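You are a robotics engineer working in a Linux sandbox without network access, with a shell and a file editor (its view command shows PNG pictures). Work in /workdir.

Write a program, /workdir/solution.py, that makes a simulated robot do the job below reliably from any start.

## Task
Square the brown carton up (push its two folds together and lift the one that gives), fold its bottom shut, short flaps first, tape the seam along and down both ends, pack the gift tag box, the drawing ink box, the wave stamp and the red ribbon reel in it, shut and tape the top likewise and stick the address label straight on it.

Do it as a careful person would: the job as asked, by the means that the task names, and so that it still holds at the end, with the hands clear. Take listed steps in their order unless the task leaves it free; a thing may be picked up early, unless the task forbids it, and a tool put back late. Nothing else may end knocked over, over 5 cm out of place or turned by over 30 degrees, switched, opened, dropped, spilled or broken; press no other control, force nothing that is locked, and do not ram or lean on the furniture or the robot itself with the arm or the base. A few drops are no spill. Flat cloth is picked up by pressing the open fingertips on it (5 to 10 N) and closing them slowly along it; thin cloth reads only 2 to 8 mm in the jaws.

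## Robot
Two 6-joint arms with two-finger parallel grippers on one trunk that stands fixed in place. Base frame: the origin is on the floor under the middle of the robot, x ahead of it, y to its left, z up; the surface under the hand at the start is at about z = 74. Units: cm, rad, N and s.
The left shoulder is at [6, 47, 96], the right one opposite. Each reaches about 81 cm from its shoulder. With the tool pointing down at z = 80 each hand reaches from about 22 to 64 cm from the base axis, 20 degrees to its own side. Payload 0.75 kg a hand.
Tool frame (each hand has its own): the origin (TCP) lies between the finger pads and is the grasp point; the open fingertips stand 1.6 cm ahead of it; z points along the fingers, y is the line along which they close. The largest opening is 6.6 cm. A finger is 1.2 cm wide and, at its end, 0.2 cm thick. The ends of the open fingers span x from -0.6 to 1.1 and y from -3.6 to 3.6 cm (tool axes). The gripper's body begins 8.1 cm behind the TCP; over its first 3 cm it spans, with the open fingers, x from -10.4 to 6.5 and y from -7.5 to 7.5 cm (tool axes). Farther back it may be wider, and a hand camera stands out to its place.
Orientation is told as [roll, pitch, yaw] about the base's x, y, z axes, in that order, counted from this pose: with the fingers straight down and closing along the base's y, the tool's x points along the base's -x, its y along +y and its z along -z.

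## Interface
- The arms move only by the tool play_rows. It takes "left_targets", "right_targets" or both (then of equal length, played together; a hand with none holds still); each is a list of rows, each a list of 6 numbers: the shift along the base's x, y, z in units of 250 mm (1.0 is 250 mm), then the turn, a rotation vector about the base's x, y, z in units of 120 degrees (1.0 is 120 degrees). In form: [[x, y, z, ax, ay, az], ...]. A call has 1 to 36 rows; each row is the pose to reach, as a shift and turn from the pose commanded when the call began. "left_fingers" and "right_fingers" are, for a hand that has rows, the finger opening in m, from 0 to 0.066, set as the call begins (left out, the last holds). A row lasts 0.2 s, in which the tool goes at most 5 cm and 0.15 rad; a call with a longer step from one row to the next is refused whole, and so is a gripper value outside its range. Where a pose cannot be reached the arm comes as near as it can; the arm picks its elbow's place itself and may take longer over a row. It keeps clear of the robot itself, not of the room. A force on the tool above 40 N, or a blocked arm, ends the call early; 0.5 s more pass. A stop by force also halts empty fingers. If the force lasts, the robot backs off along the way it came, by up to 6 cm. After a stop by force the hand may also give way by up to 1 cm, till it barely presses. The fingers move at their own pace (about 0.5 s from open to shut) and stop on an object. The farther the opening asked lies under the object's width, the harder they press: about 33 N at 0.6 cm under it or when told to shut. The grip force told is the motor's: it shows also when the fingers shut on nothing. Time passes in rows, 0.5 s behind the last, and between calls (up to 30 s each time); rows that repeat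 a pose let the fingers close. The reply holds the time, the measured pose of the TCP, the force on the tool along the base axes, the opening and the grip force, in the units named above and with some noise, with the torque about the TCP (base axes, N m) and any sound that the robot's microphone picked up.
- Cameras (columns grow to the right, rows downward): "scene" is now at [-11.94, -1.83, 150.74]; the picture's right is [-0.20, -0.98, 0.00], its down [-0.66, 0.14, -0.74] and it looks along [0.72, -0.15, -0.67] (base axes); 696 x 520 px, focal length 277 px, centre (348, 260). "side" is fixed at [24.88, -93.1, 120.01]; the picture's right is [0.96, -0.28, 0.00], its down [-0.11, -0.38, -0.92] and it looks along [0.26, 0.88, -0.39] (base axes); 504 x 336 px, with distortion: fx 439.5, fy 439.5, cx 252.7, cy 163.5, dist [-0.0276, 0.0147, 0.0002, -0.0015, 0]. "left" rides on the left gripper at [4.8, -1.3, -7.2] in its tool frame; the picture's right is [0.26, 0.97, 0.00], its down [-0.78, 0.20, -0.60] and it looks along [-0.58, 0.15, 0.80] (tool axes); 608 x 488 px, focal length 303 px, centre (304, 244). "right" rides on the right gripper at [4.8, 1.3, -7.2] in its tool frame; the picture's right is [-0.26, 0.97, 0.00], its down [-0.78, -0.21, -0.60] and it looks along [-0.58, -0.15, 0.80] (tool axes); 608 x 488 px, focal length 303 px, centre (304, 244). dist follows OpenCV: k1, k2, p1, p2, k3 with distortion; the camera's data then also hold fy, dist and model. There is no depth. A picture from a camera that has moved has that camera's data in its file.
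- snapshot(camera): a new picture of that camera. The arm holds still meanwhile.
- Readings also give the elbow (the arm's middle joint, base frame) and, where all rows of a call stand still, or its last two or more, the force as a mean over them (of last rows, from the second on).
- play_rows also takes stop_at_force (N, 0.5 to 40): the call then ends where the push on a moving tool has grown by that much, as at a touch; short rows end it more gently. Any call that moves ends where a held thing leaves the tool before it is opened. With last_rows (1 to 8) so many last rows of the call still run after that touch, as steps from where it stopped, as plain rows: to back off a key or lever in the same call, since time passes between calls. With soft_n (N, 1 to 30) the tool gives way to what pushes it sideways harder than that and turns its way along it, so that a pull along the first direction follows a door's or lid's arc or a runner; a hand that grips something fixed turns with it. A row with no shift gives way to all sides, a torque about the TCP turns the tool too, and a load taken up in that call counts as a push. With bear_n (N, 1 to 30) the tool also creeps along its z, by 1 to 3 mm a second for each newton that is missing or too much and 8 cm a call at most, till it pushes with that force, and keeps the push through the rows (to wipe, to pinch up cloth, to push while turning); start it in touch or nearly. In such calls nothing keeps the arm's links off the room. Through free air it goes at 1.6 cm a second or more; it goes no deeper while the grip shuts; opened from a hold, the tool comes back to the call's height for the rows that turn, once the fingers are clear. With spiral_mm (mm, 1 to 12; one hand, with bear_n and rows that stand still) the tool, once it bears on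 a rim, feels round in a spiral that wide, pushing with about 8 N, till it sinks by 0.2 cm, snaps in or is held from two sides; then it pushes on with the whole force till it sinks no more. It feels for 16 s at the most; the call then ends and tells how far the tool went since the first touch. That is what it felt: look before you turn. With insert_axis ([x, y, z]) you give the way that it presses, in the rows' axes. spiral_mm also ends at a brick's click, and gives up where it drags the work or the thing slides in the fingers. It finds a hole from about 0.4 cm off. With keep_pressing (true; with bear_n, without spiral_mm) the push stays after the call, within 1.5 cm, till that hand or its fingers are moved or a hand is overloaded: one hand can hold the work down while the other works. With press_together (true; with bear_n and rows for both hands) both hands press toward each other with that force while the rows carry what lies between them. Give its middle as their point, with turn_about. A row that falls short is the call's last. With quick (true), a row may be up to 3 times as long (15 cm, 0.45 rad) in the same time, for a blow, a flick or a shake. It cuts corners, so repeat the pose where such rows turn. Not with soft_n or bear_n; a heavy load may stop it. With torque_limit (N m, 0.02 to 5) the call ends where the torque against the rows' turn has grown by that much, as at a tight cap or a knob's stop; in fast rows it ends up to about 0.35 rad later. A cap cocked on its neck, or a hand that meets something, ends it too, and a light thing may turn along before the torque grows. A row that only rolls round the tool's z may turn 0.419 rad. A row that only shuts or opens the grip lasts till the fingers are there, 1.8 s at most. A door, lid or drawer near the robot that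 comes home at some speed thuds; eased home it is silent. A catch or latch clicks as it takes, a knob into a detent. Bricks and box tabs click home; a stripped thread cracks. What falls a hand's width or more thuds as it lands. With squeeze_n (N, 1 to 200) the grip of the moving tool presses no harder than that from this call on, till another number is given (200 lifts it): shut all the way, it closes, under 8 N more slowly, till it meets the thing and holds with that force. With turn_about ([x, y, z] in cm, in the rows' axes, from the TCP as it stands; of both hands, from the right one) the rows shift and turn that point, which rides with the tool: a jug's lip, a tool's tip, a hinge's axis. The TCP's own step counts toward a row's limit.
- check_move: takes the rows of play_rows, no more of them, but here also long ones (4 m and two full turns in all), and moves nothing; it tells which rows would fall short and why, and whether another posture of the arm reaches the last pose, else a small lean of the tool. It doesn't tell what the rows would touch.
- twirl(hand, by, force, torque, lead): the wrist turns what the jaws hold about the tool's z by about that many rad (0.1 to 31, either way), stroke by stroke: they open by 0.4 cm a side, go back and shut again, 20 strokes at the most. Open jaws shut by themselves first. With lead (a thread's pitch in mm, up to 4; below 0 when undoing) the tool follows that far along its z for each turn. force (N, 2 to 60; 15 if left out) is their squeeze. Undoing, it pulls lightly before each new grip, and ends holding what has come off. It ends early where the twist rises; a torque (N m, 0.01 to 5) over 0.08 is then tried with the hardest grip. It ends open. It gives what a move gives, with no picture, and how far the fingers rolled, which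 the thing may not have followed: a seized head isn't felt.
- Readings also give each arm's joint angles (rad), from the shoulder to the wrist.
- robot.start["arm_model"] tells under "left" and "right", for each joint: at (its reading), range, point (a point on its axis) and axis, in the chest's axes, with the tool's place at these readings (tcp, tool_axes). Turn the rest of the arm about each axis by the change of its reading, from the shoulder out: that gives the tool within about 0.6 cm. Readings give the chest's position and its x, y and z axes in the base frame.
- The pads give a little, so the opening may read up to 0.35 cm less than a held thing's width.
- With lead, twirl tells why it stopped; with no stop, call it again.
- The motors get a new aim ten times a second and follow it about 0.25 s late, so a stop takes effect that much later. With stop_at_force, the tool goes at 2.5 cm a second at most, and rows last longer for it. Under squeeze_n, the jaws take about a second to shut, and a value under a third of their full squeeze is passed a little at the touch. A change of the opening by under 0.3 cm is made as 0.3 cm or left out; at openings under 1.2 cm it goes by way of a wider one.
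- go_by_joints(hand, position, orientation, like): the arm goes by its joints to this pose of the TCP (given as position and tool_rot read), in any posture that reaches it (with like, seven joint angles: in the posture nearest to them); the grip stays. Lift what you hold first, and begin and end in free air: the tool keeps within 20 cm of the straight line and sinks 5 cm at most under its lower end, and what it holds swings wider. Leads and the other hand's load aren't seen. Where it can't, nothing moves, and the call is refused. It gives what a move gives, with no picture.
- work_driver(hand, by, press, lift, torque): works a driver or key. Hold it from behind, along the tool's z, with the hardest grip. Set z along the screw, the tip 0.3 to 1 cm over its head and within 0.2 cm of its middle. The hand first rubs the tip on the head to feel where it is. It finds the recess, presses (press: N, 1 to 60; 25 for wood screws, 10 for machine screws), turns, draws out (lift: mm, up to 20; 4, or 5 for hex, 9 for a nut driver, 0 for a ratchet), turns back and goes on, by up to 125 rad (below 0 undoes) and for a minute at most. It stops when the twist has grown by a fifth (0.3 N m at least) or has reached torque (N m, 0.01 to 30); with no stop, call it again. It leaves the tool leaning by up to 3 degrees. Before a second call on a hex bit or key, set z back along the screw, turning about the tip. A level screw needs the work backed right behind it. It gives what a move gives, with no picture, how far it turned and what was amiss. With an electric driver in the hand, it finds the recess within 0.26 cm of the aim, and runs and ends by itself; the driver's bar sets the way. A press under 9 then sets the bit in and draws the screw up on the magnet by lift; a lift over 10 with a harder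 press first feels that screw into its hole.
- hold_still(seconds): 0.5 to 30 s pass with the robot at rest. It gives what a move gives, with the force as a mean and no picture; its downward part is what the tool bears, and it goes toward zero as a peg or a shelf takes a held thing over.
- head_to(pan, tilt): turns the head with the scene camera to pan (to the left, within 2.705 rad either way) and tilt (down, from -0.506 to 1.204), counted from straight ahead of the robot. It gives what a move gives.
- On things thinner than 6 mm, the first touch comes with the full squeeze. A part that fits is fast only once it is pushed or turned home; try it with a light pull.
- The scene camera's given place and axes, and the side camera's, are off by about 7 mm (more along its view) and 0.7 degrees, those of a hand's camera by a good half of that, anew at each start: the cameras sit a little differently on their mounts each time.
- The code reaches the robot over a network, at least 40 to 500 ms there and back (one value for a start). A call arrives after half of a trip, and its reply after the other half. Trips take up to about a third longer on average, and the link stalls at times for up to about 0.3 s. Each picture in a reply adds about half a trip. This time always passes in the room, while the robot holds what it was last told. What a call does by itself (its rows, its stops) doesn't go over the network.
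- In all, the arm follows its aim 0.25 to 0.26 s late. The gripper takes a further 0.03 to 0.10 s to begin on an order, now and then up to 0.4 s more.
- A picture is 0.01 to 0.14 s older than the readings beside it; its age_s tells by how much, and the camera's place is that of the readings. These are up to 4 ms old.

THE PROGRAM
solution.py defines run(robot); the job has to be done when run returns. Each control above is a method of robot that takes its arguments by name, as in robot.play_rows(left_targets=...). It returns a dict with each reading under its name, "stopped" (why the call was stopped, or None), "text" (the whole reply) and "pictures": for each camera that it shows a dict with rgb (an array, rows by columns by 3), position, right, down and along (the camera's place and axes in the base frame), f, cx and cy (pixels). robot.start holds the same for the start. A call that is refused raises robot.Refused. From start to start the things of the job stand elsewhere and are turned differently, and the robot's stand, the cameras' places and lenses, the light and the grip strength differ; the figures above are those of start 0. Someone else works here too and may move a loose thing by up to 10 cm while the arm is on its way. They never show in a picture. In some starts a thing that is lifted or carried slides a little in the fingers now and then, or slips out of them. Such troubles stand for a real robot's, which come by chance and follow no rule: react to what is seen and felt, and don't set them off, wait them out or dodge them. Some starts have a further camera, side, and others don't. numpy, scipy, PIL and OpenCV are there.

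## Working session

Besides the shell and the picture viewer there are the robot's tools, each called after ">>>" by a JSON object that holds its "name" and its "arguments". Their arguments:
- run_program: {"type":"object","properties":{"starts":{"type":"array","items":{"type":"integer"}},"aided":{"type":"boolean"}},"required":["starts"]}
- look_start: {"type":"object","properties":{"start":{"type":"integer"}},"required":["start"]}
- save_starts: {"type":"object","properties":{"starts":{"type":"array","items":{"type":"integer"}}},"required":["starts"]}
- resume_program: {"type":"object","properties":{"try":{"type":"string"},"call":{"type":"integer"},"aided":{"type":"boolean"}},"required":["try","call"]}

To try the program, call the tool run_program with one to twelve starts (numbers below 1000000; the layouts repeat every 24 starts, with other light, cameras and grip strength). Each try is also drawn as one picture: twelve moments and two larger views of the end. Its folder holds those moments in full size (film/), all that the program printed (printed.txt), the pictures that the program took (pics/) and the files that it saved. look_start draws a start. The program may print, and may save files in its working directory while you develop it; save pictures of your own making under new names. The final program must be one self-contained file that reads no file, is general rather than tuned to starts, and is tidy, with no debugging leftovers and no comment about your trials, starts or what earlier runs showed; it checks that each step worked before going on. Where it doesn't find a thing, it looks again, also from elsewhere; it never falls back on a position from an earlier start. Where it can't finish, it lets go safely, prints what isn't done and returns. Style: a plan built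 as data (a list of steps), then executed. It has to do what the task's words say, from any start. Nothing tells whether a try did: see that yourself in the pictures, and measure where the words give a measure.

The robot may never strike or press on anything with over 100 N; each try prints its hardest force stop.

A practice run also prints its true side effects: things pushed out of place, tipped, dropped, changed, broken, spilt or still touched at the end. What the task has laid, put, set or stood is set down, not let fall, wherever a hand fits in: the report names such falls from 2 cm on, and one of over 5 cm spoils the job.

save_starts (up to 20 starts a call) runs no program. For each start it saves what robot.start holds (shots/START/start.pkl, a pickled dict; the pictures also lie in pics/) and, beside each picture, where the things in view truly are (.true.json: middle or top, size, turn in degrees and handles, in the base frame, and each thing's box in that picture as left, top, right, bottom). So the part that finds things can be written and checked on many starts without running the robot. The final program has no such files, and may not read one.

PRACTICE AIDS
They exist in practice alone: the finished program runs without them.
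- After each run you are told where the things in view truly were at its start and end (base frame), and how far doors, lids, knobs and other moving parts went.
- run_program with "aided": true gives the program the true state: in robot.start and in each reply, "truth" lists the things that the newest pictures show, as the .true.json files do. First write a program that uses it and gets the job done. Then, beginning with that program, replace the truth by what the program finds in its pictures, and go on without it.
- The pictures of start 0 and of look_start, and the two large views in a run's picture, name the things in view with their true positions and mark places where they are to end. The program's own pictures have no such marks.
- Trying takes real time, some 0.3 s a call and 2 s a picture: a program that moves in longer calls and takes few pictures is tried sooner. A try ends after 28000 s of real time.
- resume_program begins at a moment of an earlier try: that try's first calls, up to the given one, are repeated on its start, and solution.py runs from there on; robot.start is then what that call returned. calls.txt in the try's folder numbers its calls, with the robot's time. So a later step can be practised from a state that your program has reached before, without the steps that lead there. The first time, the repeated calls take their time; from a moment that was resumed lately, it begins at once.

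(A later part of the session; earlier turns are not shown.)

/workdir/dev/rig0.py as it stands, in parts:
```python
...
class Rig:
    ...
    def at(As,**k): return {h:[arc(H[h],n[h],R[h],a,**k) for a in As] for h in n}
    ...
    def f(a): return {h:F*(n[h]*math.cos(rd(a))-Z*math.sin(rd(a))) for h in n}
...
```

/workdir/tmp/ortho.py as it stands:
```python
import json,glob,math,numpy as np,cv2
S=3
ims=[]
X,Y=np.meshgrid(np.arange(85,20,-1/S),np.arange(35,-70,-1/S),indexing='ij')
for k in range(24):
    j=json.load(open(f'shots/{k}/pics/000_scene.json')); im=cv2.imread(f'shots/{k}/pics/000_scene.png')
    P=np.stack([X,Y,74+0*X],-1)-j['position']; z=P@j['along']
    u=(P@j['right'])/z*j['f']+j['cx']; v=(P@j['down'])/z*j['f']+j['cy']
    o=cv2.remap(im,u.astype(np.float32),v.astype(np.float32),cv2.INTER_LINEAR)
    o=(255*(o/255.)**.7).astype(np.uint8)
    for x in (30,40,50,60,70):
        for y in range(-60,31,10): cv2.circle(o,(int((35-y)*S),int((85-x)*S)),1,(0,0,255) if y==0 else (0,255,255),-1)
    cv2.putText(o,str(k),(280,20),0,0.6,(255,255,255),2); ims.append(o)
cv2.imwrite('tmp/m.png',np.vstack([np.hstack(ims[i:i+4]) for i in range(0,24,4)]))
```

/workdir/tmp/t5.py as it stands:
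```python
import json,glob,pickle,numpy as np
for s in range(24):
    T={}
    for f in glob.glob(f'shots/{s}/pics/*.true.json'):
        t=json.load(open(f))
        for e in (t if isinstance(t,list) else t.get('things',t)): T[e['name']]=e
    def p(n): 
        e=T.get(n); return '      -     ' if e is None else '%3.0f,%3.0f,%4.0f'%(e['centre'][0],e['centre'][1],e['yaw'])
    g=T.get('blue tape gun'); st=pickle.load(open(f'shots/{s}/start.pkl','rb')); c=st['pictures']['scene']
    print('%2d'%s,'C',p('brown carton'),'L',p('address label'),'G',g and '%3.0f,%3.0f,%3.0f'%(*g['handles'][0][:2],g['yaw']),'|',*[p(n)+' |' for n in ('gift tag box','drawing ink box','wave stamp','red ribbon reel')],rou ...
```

```bash
cd /workdir; sed -i "s/T\['brown carton'\]\['foot_top_z'\]\[0\]/T['gift tag box']['foot_top_z'][0]/; s/np.round(c\['position'\]).astype(int),//" tmp/t5.py; python3 tmp/t5.py; python3 tmp/ortho.py; python3 -c "
import cv2
a=cv2.imread('/workdir/tmp/m.png'); print(a.shape)"
```

```text
 0 C       -      L  64,  6, -89 G None |  37,  5, -83 |  36, 14,-104 |  50,  0,-180 |  46, 13,  11 | 277 74.0 []
 1 C  50,-21,-111 L  62,  8, -85 G None |  40,  8, -90 |  46, -5,  -5 |  62, -5, -18 |  49,  6, 113 | 314 74.0 []
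 2 C  42,-20, -64 L  59,  3, -83 G None |  41, -2,  42 |  36,  9,  -2 |  64,-20,-174 |  47,  8, -93 | 312 74.0 []
 3 C  44,-13, -66 L  64, 14, -85 G  46,-52, 22 |  35, 11, -77 |  36, 22,  27 |  53,  9,-143 |  55, 20,-104 | 338 74.0 []
 4 C       -      L  64, 10, -87 G None |  40,  2, 150 |  37, 14,  36 |  53,  4,  48 |  51, 16,-139 | 269 74.0 []
 5 C       -      L  66,  9, -90 G  47,-52,  5 |  40,  2, 177 |  41, 18,  27 |  52,  2,-128 |  53, 12,  11 | 296 74.0 []
 6 C       -      L  64, 11,-106 G None |  41,  2,-110 |  40, 16, -73 |  52,  5,  59 |  48, 15, -74 | 264 74.0 []
 7 C  48,-14, -90 L  60,  9, -90 G None |  40,  2,-118 |  34, 16, 167 |  50,  3,   9 |  52, 18,  92 | 326 74.0 []
 8 C  44,-18, -93 L  60, 14, -90 G None |  37,  7, -90 |  41, 17,-172 |  49, -1,  28 |  51,  7, -94 | 342 74.0 []
 9 C  48,-14, -90 L  60,  9, -90 G  42,-52,  5 |  38,  6, -86 |  36, 17, -38 |  50,  2,  99 |  48, 11,  56 | 288 74.0 []
10 C  45,-12, -98 L  62, 11,-108 G None |  35,  8,  63 |  44,  6, 105 |  52,  9,-107 |  44, 16,  88 | 354 74.0 []
11 C  45,-12, -89 L  60,  9, -90 G None |  38,  6, -86 |  36, 15,-153 |  49,  6,   8 |  46, 14, 172 | 289 74.0 []
12 C  51,-13, -98 L  60, 10, -84 G None |  34, 15,  96 |  42, 10,   5 |  52,  5, -90 |  49, 17,  -8 | 267 74.0 []
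13 C  48,-14, -90 L  60,  9, -90 G  42,-52,  5 |  38,  6, -86 |  36, 15,-130 |  51,  1,   8 |  51, 12, 149 | 314 74.0 []
14 C       -      L  65,  8,-102 G None |  42, -2,  14 |  44,  7, -70 |  53, -3, -51 |  56, 10,  -4 | 314 74.0 []
15 C  48,-14, -90 L  60,  9, -90 G None |  38,  6, -86 |  35, 16,-173 |  45,  4,-100 |  51, 18,  17 | 355 74.0 []
16 C  44, -9, -96 L  54, 12,-104 G None |  32, 13, 161 |  32, 22, 101 |  43, 10, 177 |  44, 17, -77 | 266 74.0 []
17 C       -      L  66, 14, -90 G None |  40,  1,-178 |  39, 10,-134 |  53,  6, -27 |  52, 24,  52 | 333 74.0 []
18 C  48,-14, -90 L  60,  9, -90 G None |  39,  2,  51 |  34, 16, 127 |  48,  4, -95 |  45, 16,  54 | 354 74.0 []
19 C  48,-10, -90 L  67, 16, -77 G None |  40,  6, -38 |  43, 22,  21 |  56, 10,  41 |  56, 20, -54 | 310 74.0 []
20 C       -      L  60,  9, -90 G None |  37,  6, 142 |  35, 18,  12 |  48, 10,  -4 |  53, 19, -22 | 348 74.0 []
21 C  49,-13,-101 L  69, 14, -86 G None |  44,  7,-126 |  40, 22, 111 |  57,  5,   0 |  57, 14,-105 | 349 74.0 []
22 C  46,-15, -58 L  61, 12,-116 G None |  44,  7, -88 |  35,  8, -77 |  65,-12,  44 |  39, 17, 168 | 264 74.0 []
23 C       -      L  66,  9, -90 G None |  41,  3,  89 |  51, 15, 165 |  55,  2,-175 |  54,  8, 169 | 270 74.0 []
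(1170, 1260, 3)
```

View /workdir/tmp/m.png

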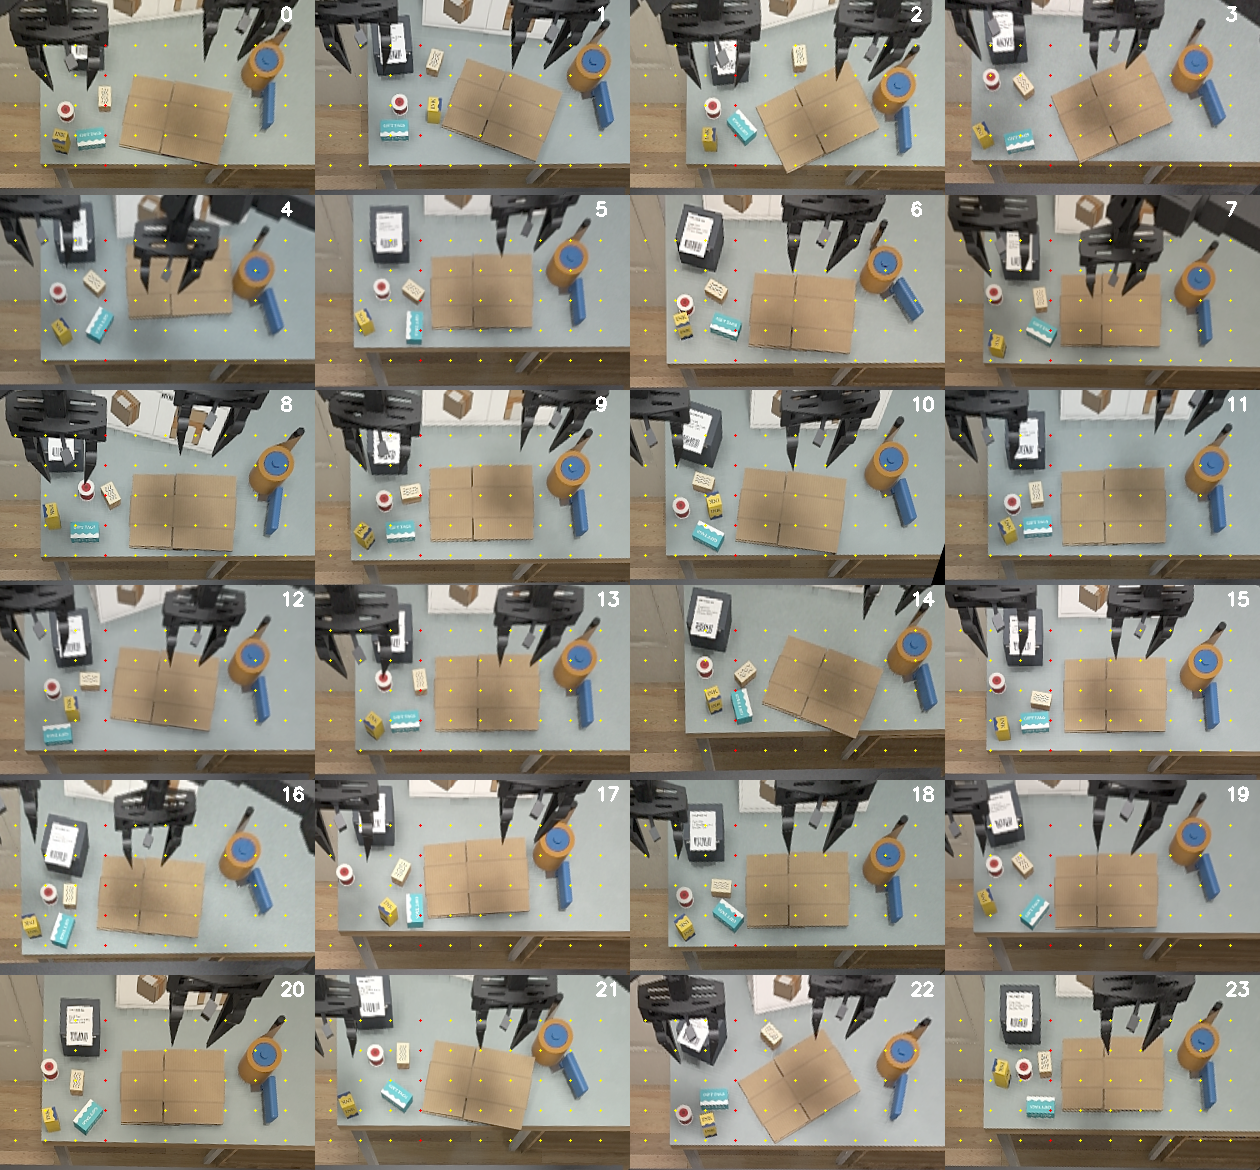

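```bash
cd /workdir; for r in runs/0[12][0-9]_start3; do echo $r $(grep -c . $r/printed.txt) $(grep -o "135" $r/solution.py | head -1) $(head -1 $r/printed.txt | cut -c1-60); done; echo; sed -n '/^def run/,$p' runs/051_start3/solution.py; grep -n "ROLLER\b" runs/051_start3/solution.py | head -3
```

```text
runs/010_start3 18 [5.3] above L p[40.0, 10.1, 99.9] d[-0.0, 0.1, -0.1] F[0.0,
runs/011_start3 32 resumed from /workdir/runs/010_start3/states.pkl 37.4
runs/012_start3 17 resumed from /workdir/runs/010_start3/states.pkl 37.4
runs/013_start3 28 resumed from /workdir/runs/010_start3/states.pkl 37.4
runs/014_start3 4 resumed from /workdir/runs/010_start3/states.pkl 37.4
runs/015_start3 13 resumed from /workdir/runs/014_start3/states.pkl 51.5
runs/016_start3 14 resumed from /workdir/runs/010_start3/states.pkl 37.4
runs/017_start3 17 resumed from /workdir/runs/015_start3/states.pkl 70.3
runs/018_start3 22 resumed from /workdir/runs/010_start3/states.pkl 37.4
runs/019_start3 36 resumed from /workdir/runs/010_start3/states.pkl 37.4
runs/020_start3 17 NO STATE
runs/021_start3 9 resumed from /workdir/runs/019_start3/states.pkl 68.1
runs/022_start3 10 resumed from /workdir/runs/021_start3/states.pkl 88.1
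runs/023_start3 29 135 resumed from /workdir/runs/017_start3/states.pkl 90.1
runs/024_start3 34 resumed from /workdir/runs/023_start3/states.pkl 116.2
runs/025_start3 10 resumed from /workdir/runs/023_start3/states.pkl 116.2
runs/026_start3 10 135 resumed from /workdir/runs/023_start3/states.pkl 116.2
runs/027_start3 11 135 resumed from /workdir/runs/023_start3/states.pkl 116.2
runs/028_start3 13 135 resumed from /workdir/runs/027_start3/states.pkl 134.0
runs/029_start3 25 135 resumed from /workdir/runs/027_start3/states.pkl 129.9

def run(robot):
    g=Rig(robot)
    c,K,th=carton(g,say='start')
    s=-K[:,0]; az=azof(s); d=-K[:,1]; far=c-s*10.35+Z*5.25; near=far+s*20.7
    off=np.zeros(3); W=Z*4.4
    def go(r,lean,f=None,**k): g.move(right=gunat(g,r+off,gunframe(az,lean)),push=None if f is None else {'right':W+f},**k)
    def st(tag,o=far,k=.8):
        H,G=gunpose(g,('scene','side')); r=H+G@ROLLER-o; print(g.t,tag,'rol',r2([r@s,r@d,r[2]]),'lean',round(math.degrees(math.atan2(-G[:,0]@s,-G[2,0]))),'F',r2([g.F['right']@s,g.F['right']@d,g.F['right'][2]],0)); off[:]-=d*(r@d)*k; return r
    go(far-s*3-Z*5,0,v=8); g.settle('right'); r=st('before')
    go(far-s*1.2-Z*5,0,s*10,v=3,hold=3); st('touch')
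    go(far-s*1.2-Z*2.5,5,v=3); st('up1')
    go(far-s*1.2+Z*.3,10,v=3); st('up2')
    go(far-s*.85+Z*1.2,15,s*6,v=3); st('corner'); go(far+Z*1.2,20,s*3-Z*6,v=3); st('corner2')
    go(far+Z*1.2+s*5,25,s*2-Z*7,v=3); st('top'); carton(g,say='')
    g.move(left=(g.des['left'][0]+Z*3,None),push={'left':0*Z},v=8); flaps(g,'left up')
    R=aim(azof(-d)+25,55); P=c+Z*5.25+d*5.6
    g.move(left=tip(P+Z*3,R),fingers={'left':0}); g.settle('left'); g.move(left=tip(P,R),push={'left':-Z*10},v=4)
    go(far+Z*1.2+s*12,35,v=4); st('mid',near)
    go(near+Z*1.2-s*3,45,v=4); st('mid2',near)
    go(near+Z*1.2,48,v=4); st('edge',near)
    go(near+Z*.85+s*1.2,50,s*1-Z*4,v=3); st('c1',near); go(near+s*1.4-Z*.3,52,-Z*1,v=3); st('c2',near)
    go(near+s*1.2-Z*.5,55,-s*9,v=3); st('c3',near); g.snap('side')
    go(near+s*1.2-Z*2.5,58,v=3); st('down1',near); g.snap('side')
    go(near+s*1.2-Z*6,58,v=3); st('down2',near); carton(g,say=''); g.snap('side')
    for l in (48,42,36,30): go(near+s*1.2-Z*6,l,v=3,w=.3); st(f'lean {l}',near)
    go(near+s*6-Z*5,30,0*Z,v=5); g.shift('right',(0,0,12)); g.snap('side')
266:ROLLER=V(23.5,-3.2,0)
275:    return (r+G@(g.mem['tcp']-ROLLER), G@g.mem['M'])
414:    H,G=r; return H+G@ROLLER
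```

```bash
cd /workdir; for n in 014 015 017 023; do echo "== $n"; sed -n '/^def run/,$p' runs/${n}_start3/solution.py; cat runs/${n}_start3/printed.txt | cut -c1-170 | head -20; done; echo == 010;  sed -n '/^def run/,$p' runs/010_start3/solution.py
```

```text
== 014
def run(robot):
    g=Rig(robot)
    def ang():
        g.snap('scene'); t=g.truth
        return [t[k]['now'] for k in ('brown carton left wall',) if k in t], [t[k].get('tilt') for k in ('brown carton',) if k in t]
    def where():
        g.snap('scene'); t=g.truth['brown carton back wall']; u=unit(V(*t['centre'])*V(1,1,0)-V(*t['pivot'])*V(1,1,0))
        C=V(*t['pivot']); return C,C+34*u,u
    C,A,u=where(); az=math.degrees(math.atan2(u[1],u[0]))
    RL=aim(az+180,31,-90); RR=aim(az,32,-90)
    Z=V(0,0,1); first=True
    for w in (1.3,1.6,1.9,1.0,2.2):
        pl=tip(A+u*1.2,RL)[0]; pr=tip(C-u*(1.5+w/2),RR)[0]; pl[2]=pr[2]=77.3
        if first: g.jmove(left=(pl+6*Z,RL),right=(pr+6*Z,RR),fingers={'left':0,'right':w})
        first=False
        g.move(left=(pl,None),right=(pr,None),v=5,fingers={'left':0,'right':w},push={'left':0*Z,'right':0*Z})
        pl[2]=75.5; pr[2]=75.6+w*.26
        g.move(left=(pl,None),right=(pr,None),v=2,push={'left':-1*Z,'right':-2*Z},hold=1); g.say('table')
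        g.move(left=(pl-u*1.2,None),right=(pr+u*1.6,None),v=2,push={'left':-u*3,'right':u*3-Z},hold=1)
        g.move(left=g.des['left'],right=g.des['right'],hold=8,push={'left':-u*17,'right':u*17}); a=ang(); g.say(f'{w} {a}'); g.snap('right'); g.snap('side')
        g.move(left=g.des['left'],right=(g.des['right'][0]+Z*1.2,None),v=2,hold=2); a=ang(); g.say(f'   {a}',['right'])
        if a[0][0]>4: return
        g.move(left=g.des['left'],right=(g.des['right'][0]-Z*1.2,None),v=2,push={'left':0*Z,'right':0*Z})
        C,A,u=where()
resumed from /workdir/runs/010_start3/states.pkl 37.4
[45.8] table L p[39.2, -1.8, 75.7] d[-0.1, 0.3, 0.2] F[-6.0, 9.0, 11.0] w0.0 R p[54.6, -37.9, 76.1] d[-0.2, 0.0, 0.2] F[-9.0, -0.0, 6.0] w1.25
[49.7] 1.3 ([2.3], [0]) L p[39.9, -3.6, 76.0] d[0.2, -0.3, 0.5] F[-10.0, 21.0, 2.0] w0.0 R p[54.2, -37.0, 76.3] d[0.1, -0.6, 0.3] F[6.0, -16.0, 0.0] w1.03
[51.5]    ([5.7], [0]) R p[54.1, -37.1, 77.1] d[-0.0, -0.6, -0.0] F[13.0, -17.0, -2.0] w1.06
== 015
def run(robot):
    g=Rig(robot)
    def ang():
        g.snap('scene'); t=g.truth
        return [t[k]['now'] for k in ('brown carton left wall','brown carton right wall') if k in t][:1], [(t[k]['centre'],t[k].get('tilt')) for k in ('brown carton',) if k in t]
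    u=V(math.cos(math.radians(113)),math.sin(math.radians(113)),0)
    p0=g.p['right'].copy(); th0=math.radians(5.8)
    def at(th,r=14):
        th=math.radians(th); return p0+r*(-u*math.cos(th)+Z*math.sin(th))-14*(-u*math.cos(th0)+Z*math.sin(th0))
    pl=g.p['left'].copy()
    for ths,f in (((10,15),8),((20,25,30),4),((35,40,45),2),((50,55,60),1)):
        g.move(right=[(at(t),None) for t in ths],left=(pl,None),v=3,push={'left':-u*f,'right':u*f}); g.say(f'{ths[-1]} {ang()}'); g.snap('side')
    for ths in ((55,50),(45,40),(35,30),(25,20),(15,10)):
        g.move(right=[(at(t,14.5),None) for t in ths],left=(pl,None),v=3,push={'left':-u*0,'right':u*0}); g.say(f'{ths[-1]} {ang()}'); g.snap('side')
    for i in range(3):
        robot.hold_still(seconds=5); print(ang())
resumed from /workdir/runs/014_start3/states.pkl 51.5
[53.2] 15 ([11.5], [([44.3, -13.8, 74.6], 1)]) L p[40.0, -3.8, 76.3] d[0.1, -0.2, 0.3] F[-9.0, 13.0, 2.0] w0.0 R p[54.0, -37.2, 79.2] d[-0.0, -0.5, -0.1] F[10.0, -8.0, -4
[55.7] 30 ([9.7], [([44.3, -13.7, 75.6], 7)]) L p[40.1, -3.7, 76.2] d[0.1, -0.1, 0.2] F[-4.0, 6.0, -1.0] w0.0 R p[53.7, -36.7, 82.5] d[0.3, -1.3, -0.2] F[9.0, -6.0, -2.0]
[58.2] 45 ([9.7], [([44.1, -13.4, 76.4], 13)]) L p[39.9, -3.5, 76.0] d[0.0, 0.1, -0.0] F[-6.0, 10.0, 4.0] w0.0 R p[53.1, -35.8, 85.7] d[0.6, -2.4, 0.1] F[10.0, -7.0, 0.0]
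[60.7] 60 ([58.2], [([44.3, -13.6, 74.2], 0)]) L p[40.0, -3.5, 75.8] d[0.0, 0.2, -0.2] F[-2.0, 6.0, 0.0] w0.0 R p[51.5, -31.2, 87.5] d[0.1, -0.6, -0.3] F[8.0, -2.0, 0.0] 
[62.7] 50 ([45.5], [([44.2, -13.6, 74.6], 2)]) L p[39.9, -3.5, 75.8] d[0.0, 0.1, -0.2] F[-3.0, 6.0, 2.0] w0.0 R p[52.2, -33.0, 86.9] d[-0.1, -0.2, 0.1] F[-5.0, -1.0, 0.0]
[64.6] 40 ([35.7], [([44.3, -13.6, 74.6], 3)]) L p[40.0, -3.5, 75.9] d[0.0, 0.1, -0.1] F[-3.0, 4.0, 1.0] w0.0 R p[53.1, -34.4, 85.2] d[0.0, -0.0, 0.2] F[-5.0, -1.0, 0.0] 
[66.5] 30 ([20.5], [([44.3, -13.6, 74.2], 0)]) L p[40.0, -3.5, 75.9] d[0.0, 0.1, -0.1] F[-2.0, 3.0, 0.0] w0.0 R p[53.7, -35.6, 83.2] d[0.1, 0.1, 0.2] F[-6.0, 0.0, 2.0] w1
[68.4] 20 ([20.5], [([44.3, -13.6, 74.2], 0)]) L p[40.0, -3.5, 75.9] d[0.1, 0.1, -0.1] F[-2.0, 2.0, 1.0] w0.0 R p[54.0, -36.5, 80.8] d[0.0, 0.2, 0.2] F[-6.0, -0.0, 2.0] w
[70.3] 10 ([20.5], [([44.3, -13.6, 74.2], 0)]) L p[40.0, -3.6, 75.9] d[0.0, 0.0, -0.1] F[-1.0, 1.0, 0.0] w0.0 R p[54.2, -37.3, 78.5] d[-0.1, 0.1, 0.2] F[-6.0, -0.0, 2.0] 
([20.5], [([44.3, -13.6, 74.2], 0)])
([20.5], [([44.3, -13.6, 74.2], 0)])
([20.5], [([44.3, -13.6, 74.2], 0)])
== 017
def run(robot):
    g=Rig(robot)
    az=113; u=V(math.cos(math.radians(az)),math.sin(math.radians(az)),0)
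    B=V(44.3,-13.6,74.35)-u*10; A=B+20*u
    def C(th): th=math.radians(th); return B+14*(-u*math.cos(th)+Z*math.sin(th))
    def off(th): return Z*.3+u*np.interp(th,[20,50,90,140],[1.2,.4,-.5,-1.2])
    R=aim(az,50,-90)
    g.move(right=[(C(20)-u*5+Z*1.5,None),(C(20)-u*4+Z*1,R)],fingers={'right':2.5},v=6)
    g.move(right=(C(20)+off(20)+Z*.3,R),v=3); g.say(str(wall(g))); g.snap('side')
    def go(ths,f,left=True):
        d=unit(A-C(ths[-1])); kw=dict(left=g.des['left']) if left else {}
        g.move(right=[(C(t)+off(t),None) for t in ths],v=4,push={'right':d*f,**({'left':-u*f*.7} if left else {})},**kw); g.say(f'{ths[-1]} {wall(g)}',['right']); g.snap('side')
    go((20,22),7); go((30,40),6); go((50,60),5); go((70,78),4)
    g.move(left=(g.p['left']+u*1+Z*.5,None),push={'left':0*Z},v=3); print(wall(g))
    g.move(left=(g.p['left']+u*9+Z*12,None),v=10)
    go((85,90),4,0); go((100,110),4,0); go((120,130),4,0)
    for t in (120,110,100,90,80,70):
        g.move(right=(C(t)+off(t)+unit(C(t)-B)*.7,None),v=4,push={'right':0*Z}); g.say(f'{t} {wall(g)}',['right'])
    g.shift('right',-u*3+Z*5); print(wall(g)); g.snap('side')
resumed from /workdir/runs/015_start3/states.pkl 70.3
[74.5] (21.4, [([44.2, -13.4, 74.2], -67.0, 0)]) L p[40.2, -3.3, 75.8] d[0.3, 0.3, -0.2] F[-3.0, 5.0, 2.0] w0.0 R p[53.7, -37.0, 79.9] d[0.9, -3.2, 0.1] F[10.0, -10.0, 0.
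[75.6] 22 (22.7, [([44.2, -13.3, 74.2], -67.0, 0)]) R p[53.8, -36.7, 80.2] d[0.9, -3.0, 0.3] F[8.0, -14.0, 2.0] w2.42
[77.5] 40 (43.3, [([44.3, -13.4, 74.2], -67.0, 0)]) R p[52.9, -34.3, 84.4] d[0.8, -2.2, 0.7] F[10.0, -10.0, 5.0] w2.47
[79.4] 60 (66.7, [([44.4, -13.4, 74.2], -66.0, 0)]) R p[51.5, -30.1, 87.7] d[0.6, -1.0, 0.9] F[7.0, -6.0, 9.0] w2.54
[81.3] 78 (78.8, [([44.4, -13.5, 74.3], -66.0, 0)]) R p[50.3, -27.5, 88.7] d[0.9, -1.8, 0.3] F[10.0, -7.0, 4.0] w2.47
(84.5, [([44.4, -13.5, 74.2], -66.0, 0)])
[86.3] 90 (99.6, [([44.3, -13.4, 74.2], -66.0, 0)]) R p[48.2, -22.7, 88.8] d[-0.2, 0.5, 0.2] F[8.0, 1.0, 3.0] w2.54
[88.2] 110 (117.3, [([44.1, -13.2, 74.2], -67.0, 0)]) R p[46.2, -18.8, 87.6] d[-0.5, 0.3, -0.2] F[6.0, 0.0, -0.0] w2.52
[90.1] 130 (134.3, [([43.8, -12.3, 74.2], -66.0, 0)]) R p[44.5, -15.1, 85.4] d[-0.6, 0.4, 0.0] F[1.0, -0.0, 3.0] w2.5
[91.6] 120 (119.6, [([43.5, -11.4, 74.2], -66.0, 0)]) R p[45.3, -17.1, 87.0] d[-0.4, -0.2, -0.4] F[0.0, 0.0, -3.0] w2.5
[93.0] 110 (107.2, [([43.3, -11.0, 74.2], -65.0, 0)]) R p[46.5, -19.0, 88.2] d[-0.0, -0.1, -0.3] F[0.0, 1.0, -3.0] w2.5
[94.5] 100 (97.2, [([43.3, -11.0, 74.2], -65.0, 0)]) R p[47.4, -21.1, 88.9] d[-0.1, -0.1, -0.2] F[1.0, -0.0, -3.0] w2.5
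[95.9] 90 (79.4, [([43.3, -11.0, 74.2], -65.0, 0)]) R p[48.4, -23.3, 89.5] d[0.0, -0.0, 0.1] F[-2.0, 0.0, -0.0] w2.5
[97.1] 80 (77.1, [([43.3, -11.0, 74.2], -65.0, 0)]) R p[49.3, -25.5, 89.3] d[-0.1, -0.1, 0.2] F[-5.0, -1.0, 1.0] w2.5
[98.4] 70 (77.1, [([43.3, -11.0, 74.2], -65.0, 0)]) R p[50.2, -27.5, 88.5] d[-0.0, -0.0, 0.0] F[-6.0, 0.0, 0.0] w2.5
(77.1, [([43.3, -11.0, 74.2], -65.0, 0)])
== 023
def run(robot):
    g=Rig(robot)
    c,K,th=carton(g,say='start'); u=-K[:,0]
    A=c+10*u+7*(u*math.cos(math.radians(th))-Z*math.sin(math.radians(th))); B=A-20*u
    def C(th): th=math.radians(th); return B+14*(-u*math.cos(th)+Z*math.sin(th))
    o=g.des['right'][0]-C(130)
    g.move(right=[(C(t)+o,None) for t in (138,146)],v=4,push={'right':unit(A-C(146))*4},hold=5); carton(g,say='over'); g.snap('side')
    g.move(right=[(C(t)+o+unit(C(t)-B)*d,None) for t,d in ((135,.7),(120,1.2),(105,1.5),(90,2),(80,3))],v=6,push={'right':0*Z}); c,K,th=carton(g,say='free')
    g.shift('right',Z*8)
    # pinch the upper bottom flap
    f=K[:,2]; az=math.degrees(math.atan2(f[1],f[0]))
    P=c+K@V(7*math.cos(math.radians(th)),-7.17,-9.3)
    for roll in (90,-90):
        R=aim(az,80,roll); print(ik_all('right',P,R))
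    R=best('right',P,[aim(az,80,90),aim(az,80,-90)])
    g.jmove(right=(P-f*6+Z*8,R),fingers={'right':4}); g.move(right=[(P-f*5,R),(P,R)],v=6); g.say('at'); g.snap('side')
    g.grip('right',0); g.say('pinch'); carton(g,say='pinched')
    g.shift('right',Z*5,v=5); carton(g,say='lift'); g.snap('side')
    for a in (40,80):
        Q=rv(np.cross(Z,f)*math.radians(a))
        g.move(right=(c+Z*10+Q@(P-c),Q@R),v=8); carton(g,say=f'turn {a}'); g.snap('side')
resumed from /workdir/runs/017_start3/states.pkl 90.1
[90.1] start c [41.8, -7.9, 79.4] ex [0.41, -0.91, 0.0] ez [0.91, 0.41, 0.0] th 134 {bt: 0, fb: 0, lb: 0, lt: 0, rb: 0, rt: 0} res 0.05
[93.0] over c [42.2, -6.1, 79.3] ex [0.41, -0.91, -0.0] ez [0.91, 0.41, 0.0] th 135 {bb: 0, fb: 0, lb: 0, lt: 0, rb: 0, rt: 0} res 0.05
[97.3] free c [42.2, -6.8, 81.3] ex [0.39, -0.91, 0.11] ez [0.92, 0.4, -0.0] th 118 {bb: 0, bt: 0, lb: 0, lt: 0, rb: 0, rt: 0} res 0.05
[array([ 1.33,  0.54,  2.16, -2.1 ,  1.15, -1.95]), array([ 1.33,  0.54,  2.16,  1.04, -1.15,  1.19])]
[array([ 1.33,  0.54,  2.16, -2.1 ,  1.15,  1.19]), array([ 1.33,  0.54,  2.16,  1.04, -1.15, -1.95])]
  ! {'right hand out of reach, approached as far as the arm can': "row 7 (row 7: the arm would meet the robot's body; short by 1.1 cm and 0.0 rad)"}
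[113.2] at L p[36.1, 6.5, 88.1] d[-0.0, 0.4, 0.3] F[1.0, -0.0, -1.0] w0.0 R p[27.2, -8.8, 89.4] d[0.0, 0.0, 0.0] F[-1.0, -5.0, 9.0] w4.01
[114.6] pinch L p[36.1, 6.5, 88.1] d[-0.0, 0.4, 0.3] F[1.0, -2.0, -1.0] w0.0 R p[27.3, -8.4, 89.5] d[0.1, 0.5, 0.1] F[-1.0, -3.0, 2.0] w0.0
[114.6] pinched c [42.7, -11.2, 81.4] ex [0.26, -0.96, 0.0] ez [0.96, 0.26, 0.0] th 87 {bb: 2, bt: 0, fb: 1, lb: 0, lt: 0, rb: 0} res 0.06
[116.2] lift c [42.7, -11.2, 81.4] ex [0.26, -0.96, -0.0] ez [0.96, 0.26, 0.0] th 87 {bb: 2, bt: 0, fb: 1, ft: 0, lb: 0, lt: 0, rb: 0} res 0.06
Traceback (most recent call last):
  File "solution.py", line 311, in run
    g.move(right=(c+Z*10+Q@(P-c),Q@R),v=8); carton(g,say=f'turn {a}'); g.snap('side')
    ~~~~~~^^^^^^^^^^^^^^^^^^^^^^^^^^^^^^^^
  File "solution.py", line 177, in move
== 010
def run(robot):
    g=Rig(robot); home(g)
    robot.head_to(pan=-0.35,tilt=0.9)
    H=V(46.5,-51.9,76.9); R=aim(22,0,0)
    g.jmove(right=(H+V(0,0,8),R),left=((40,10,100),aim(-50,10,0))); g.say('above')
    g.move(right=(H+V(3,1.2,8),R));g.move(right=(H+V(3,1.2,0),R),v=8); g.say('at'); g.snap('right')
    g.grip('right',0); g.say('grip')
    g.shift('right',(0,0,8),v=5,hold=3); g.tell('lift',('right','scene','side'),('gun',))
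    g.shift('right',(-3,-17,0),v=10); g.tell('moved',('scene',),('gun',))
    g.shift('right',(0,0,-8),v=5); g.grip('right',6.6); g.shift('right',(0,0,12)); g.tell('down',('scene',),('gun',))
    g.jmove(right=((45,-48,80),aim(0,0,0)),fingers={'right':0})
    g.move(right=((45,-48,76),None),v=5); g.say('near')
    for f in ((0,0,-5),(0,0,-10),(0,0,-20),(0,8,-20),(0,-8,-20),(8,0,-20),(-8,0,-20),(0,0,0)):
        g.move(right=((45,-48,75.8),None),push={'right':f},hold=4); g.say(str(f),('right',))
    g.shift('right',(0,0,8))
```

```bash
cd /workdir; ls runs/051_start3/pics | head -8; ls runs/051_start3/pics | wc -l; ls runs/*/pics/*scene.png | wc -l; ls shots/3/pics; head -5 runs/051_start3/calls.txt; du -sh runs; df -h . | tail -1; python3 - <<'E'
import cv2,numpy as np,json
ims=[]
for k in range(24):
    j=json.load(open(f'shots/{k}/pics/000_scene.json')); im=cv2.imread(f'shots/{k}/pics/000_scene.png')
    P=np.array([45,-15,74.])-j['position']; z=P@j['along']; u=int((P@j['right'])/z*j['f']+j['cx']); v=int((P@j['down'])/z*j['f']+j['cy'])
    if k in (0,3,4,14,17,22): ims.append(cv2.resize(im[v-70:v+70,u-140:u+140],None,fx=2.2,fy=2.2,interpolation=cv2.INTER_CUBIC))
cv2.imwrite('tmp/m.png',np.vstack([np.hstack(ims[i:i+2]) for i in (0,2,4)]))
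E
```

```text
291_side.json
291_side.png
292_scene.json
292_scene.png
296_scene.json
296_scene.png
298_scene.json
298_scene.png
56
569
000_left.json
000_left.png
000_left.true.json
000_right.json
000_right.png
000_right.true.json
000_scene.json
000_scene.png
000_scene.true.json
000_side.json
000_side.png
000_side.true.json
1 0.8 s go_by_joints
2 1.6 s go_by_joints
3 2.8 s head_to
4 5.3 s play_rows
5 6.3 s play_rows
740M	runs
/dev/vda        252G  2.3G   79G   3% /
```

View /workdir/tmp/m.png

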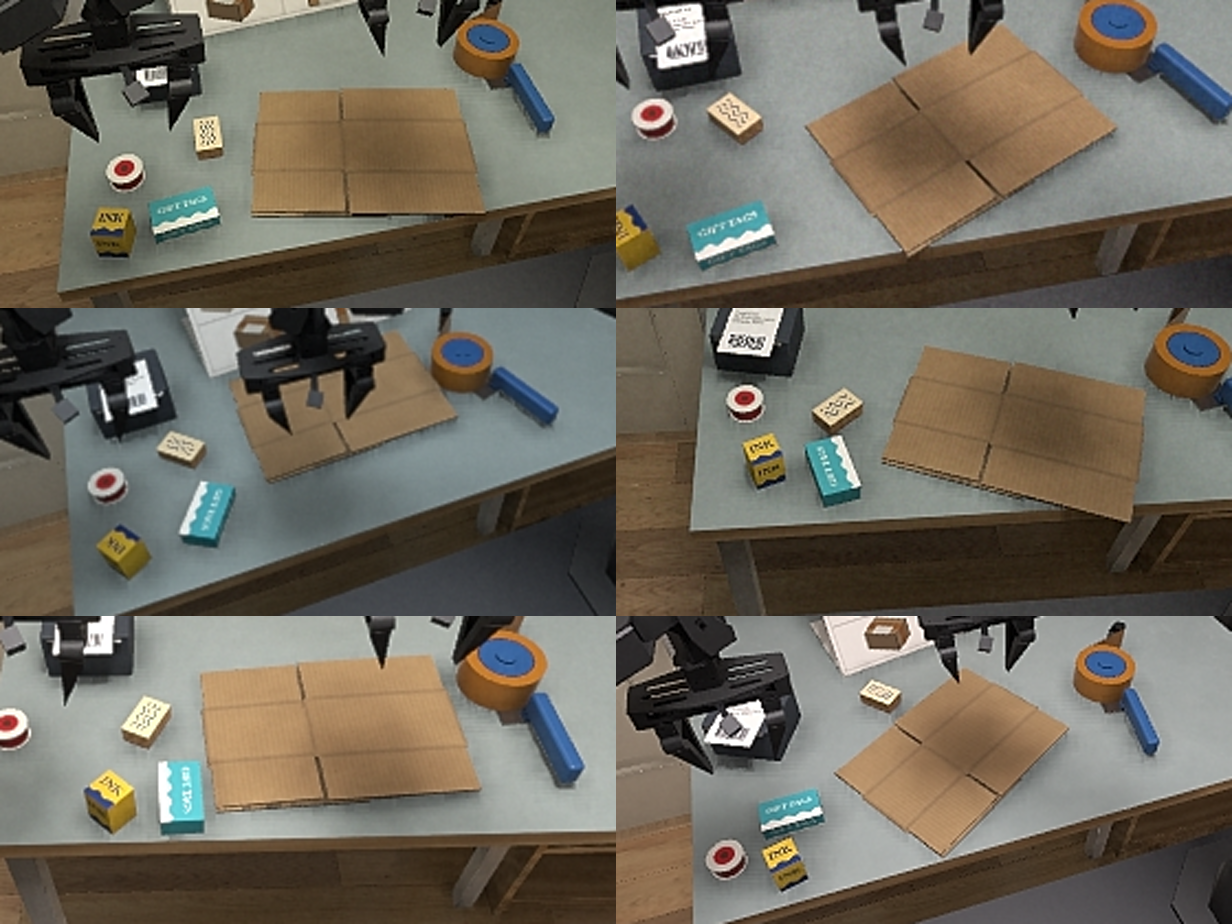

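```bash
cd /workdir; cat > tmp/t6.py <<'E'
import cv2,numpy as np,json
H=np.zeros((300,400)); C=np.zeros((300,400,3)); out=[]
for cam in ('scene','left','right'):
  H=np.zeros((360,400)); C=np.zeros((360,400,3)); T=[]
  for k in range(24):
    j=json.load(open(f'shots/{k}/pics/000_{cam}.json')); im=cv2.imread(f'shots/{k}/pics/000_{cam}.png')[...,::-1].astype(np.float32)
    X,Y=np.meshgrid(np.arange(33,66,.15),np.arange(20,-60,-.15),indexing='ij')
    P=np.stack([X,Y,74+0*X],-1)-j['position']; z=P@j['along']
    u=(P@j['right'])/z*j['f']+j['cx']; v=(P@j['down'])/z*j['f']+j['cy']
    im=cv2.GaussianBlur(im,(0,0),.6); ok=(u>0)&(v>0)&(u<im.shape[1]-1)&(v<im.shape[0]-1)&(z>0)
    o=im[v[ok].astype(int),u[ok].astype(int)]; o=o[o.max(1)>55]
    L=np.log(o+8); a=L[:,0]-L[:,1]; b=L[:,2]-L[:,1]
    t=(a<0.0)&(a>-.2)&(abs(b)<.15)&(o[:,1]>80)
    a0,b0=np.median(a[t]),np.median(b[t]); T.append((a0,b0,np.median(o[t,1]),a[t].std(),b[t].std()))
    x=np.clip(((a-a0)*160+230).astype(int),0,399); y=np.clip(((b-b0)*160+230).astype(int),0,359)
    np.add.at(H,(y,x),1); np.add.at(C,(y,x),o)
  print(cam,np.min(T,0).round(2),np.max(T,0).round(2))
  I=(C/np.maximum(H,1)[...,None])*np.clip(np.log1p(H)/4,0,1.2)[...,None]
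  I=np.clip(I,0,255).astype(np.uint8)[...,::-1].copy()
  for g in np.arange(-1.25,1.01,.25):
    p=int(g*160+230); cv2.line(I,(p,0),(p,6),(255,255,255)); cv2.line(I,(0,p),(6,p),(255,255,255))
    if g*2==int(g*2): cv2.putText(I,str(g),(p-8,18),0,.35,(255,255,255)); cv2.putText(I,str(g),(8,p+3),0,.35,(255,255,255))
  out.append(I)
cv2.imwrite('tmp/m.png',np.hstack(out))
E
python3 tmp/t6.py
```

```text
scene [-1.0000e-01 -1.0000e-01  1.2457e+02  1.0000e-02  1.0000e-02] [-1.0000e-02  1.0000e-02  1.7408e+02  2.0000e-02  2.0000e-02]
left [nan nan nan nan nan] [nan nan nan nan nan]
right [-1.0000e-01 -7.0000e-02  1.1715e+02  1.0000e-02  1.0000e-02] [-1.0000e-02  1.0000e-02  1.7687e+02  2.0000e-02  1.0000e-02]
numpy/_core/fromnumeric.py:3860: RuntimeWarning: Mean of empty slice.
  return _methods._mean(a, axis=axis, dtype=dtype,
numpy/_core/_methods.py:144: RuntimeWarning: invalid value encountered in divide
  ret = ret.dtype.type(ret / rcount)
numpy/_core/_methods.py:222: RuntimeWarning: Degrees of freedom <= 0 for slice
  ret = _var(a, axis=axis, dtype=dtype, out=out, ddof=ddof,
numpy/_core/_methods.py:180: RuntimeWarning: invalid value encountered in divide
  arrmean = um.true_divide(arrmean, div, out=arrmean,
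numpy/_core/_methods.py:214: RuntimeWarning: invalid value encountered in divide
  ret = ret.dtype.type(ret / rcount)
```

View /workdir/tmp/m.png

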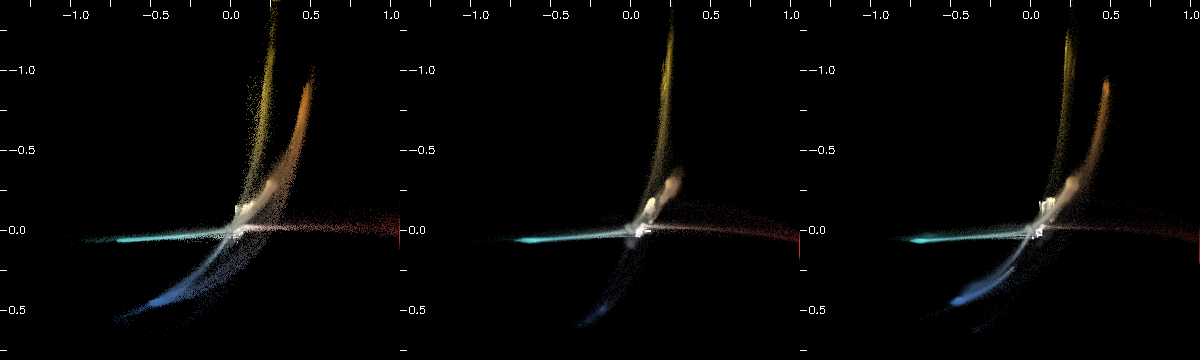

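```bash
cd /workdir; python3 - <<'E'
import cv2,numpy as np,json,glob
def crop(f,P,r,s):
    j=json.load(open(f[:-4]+'.json')); im=cv2.imread(f); P=np.array(P)-j['position']; z=P@j['along']; u=int((P@j['right'])/z*j['f']+j['cx']); v=int((P@j['down'])/z*j['f']+j['cy'])
    im=np.pad(im,((300,300),(300,300),(0,0)))[v+300-r:v+300+r,u+300-r:u+300+r]
    return cv2.resize(im,(s,s),interpolation=cv2.INTER_CUBIC)
fs=sorted(glob.glob('runs/051_start3/pics/*scene.png')); fd=sorted(glob.glob('runs/051_start3/pics/*side.png'))
a=[crop('shots/9/pics/000_right.png',[53,-48,77],130,400),crop('shots/5/pics/000_right.png',[57,-48,77],130,400),crop('shots/9/pics/000_left.png',[43,9,76],150,400)]
b=[crop(fs[i],[46,-14,94],75,400) for i in (2,7,11)]
cv2.imwrite('tmp/m.png',np.vstack([np.hstack(a),np.hstack(b)]))
E
```

```text
(no output)
```

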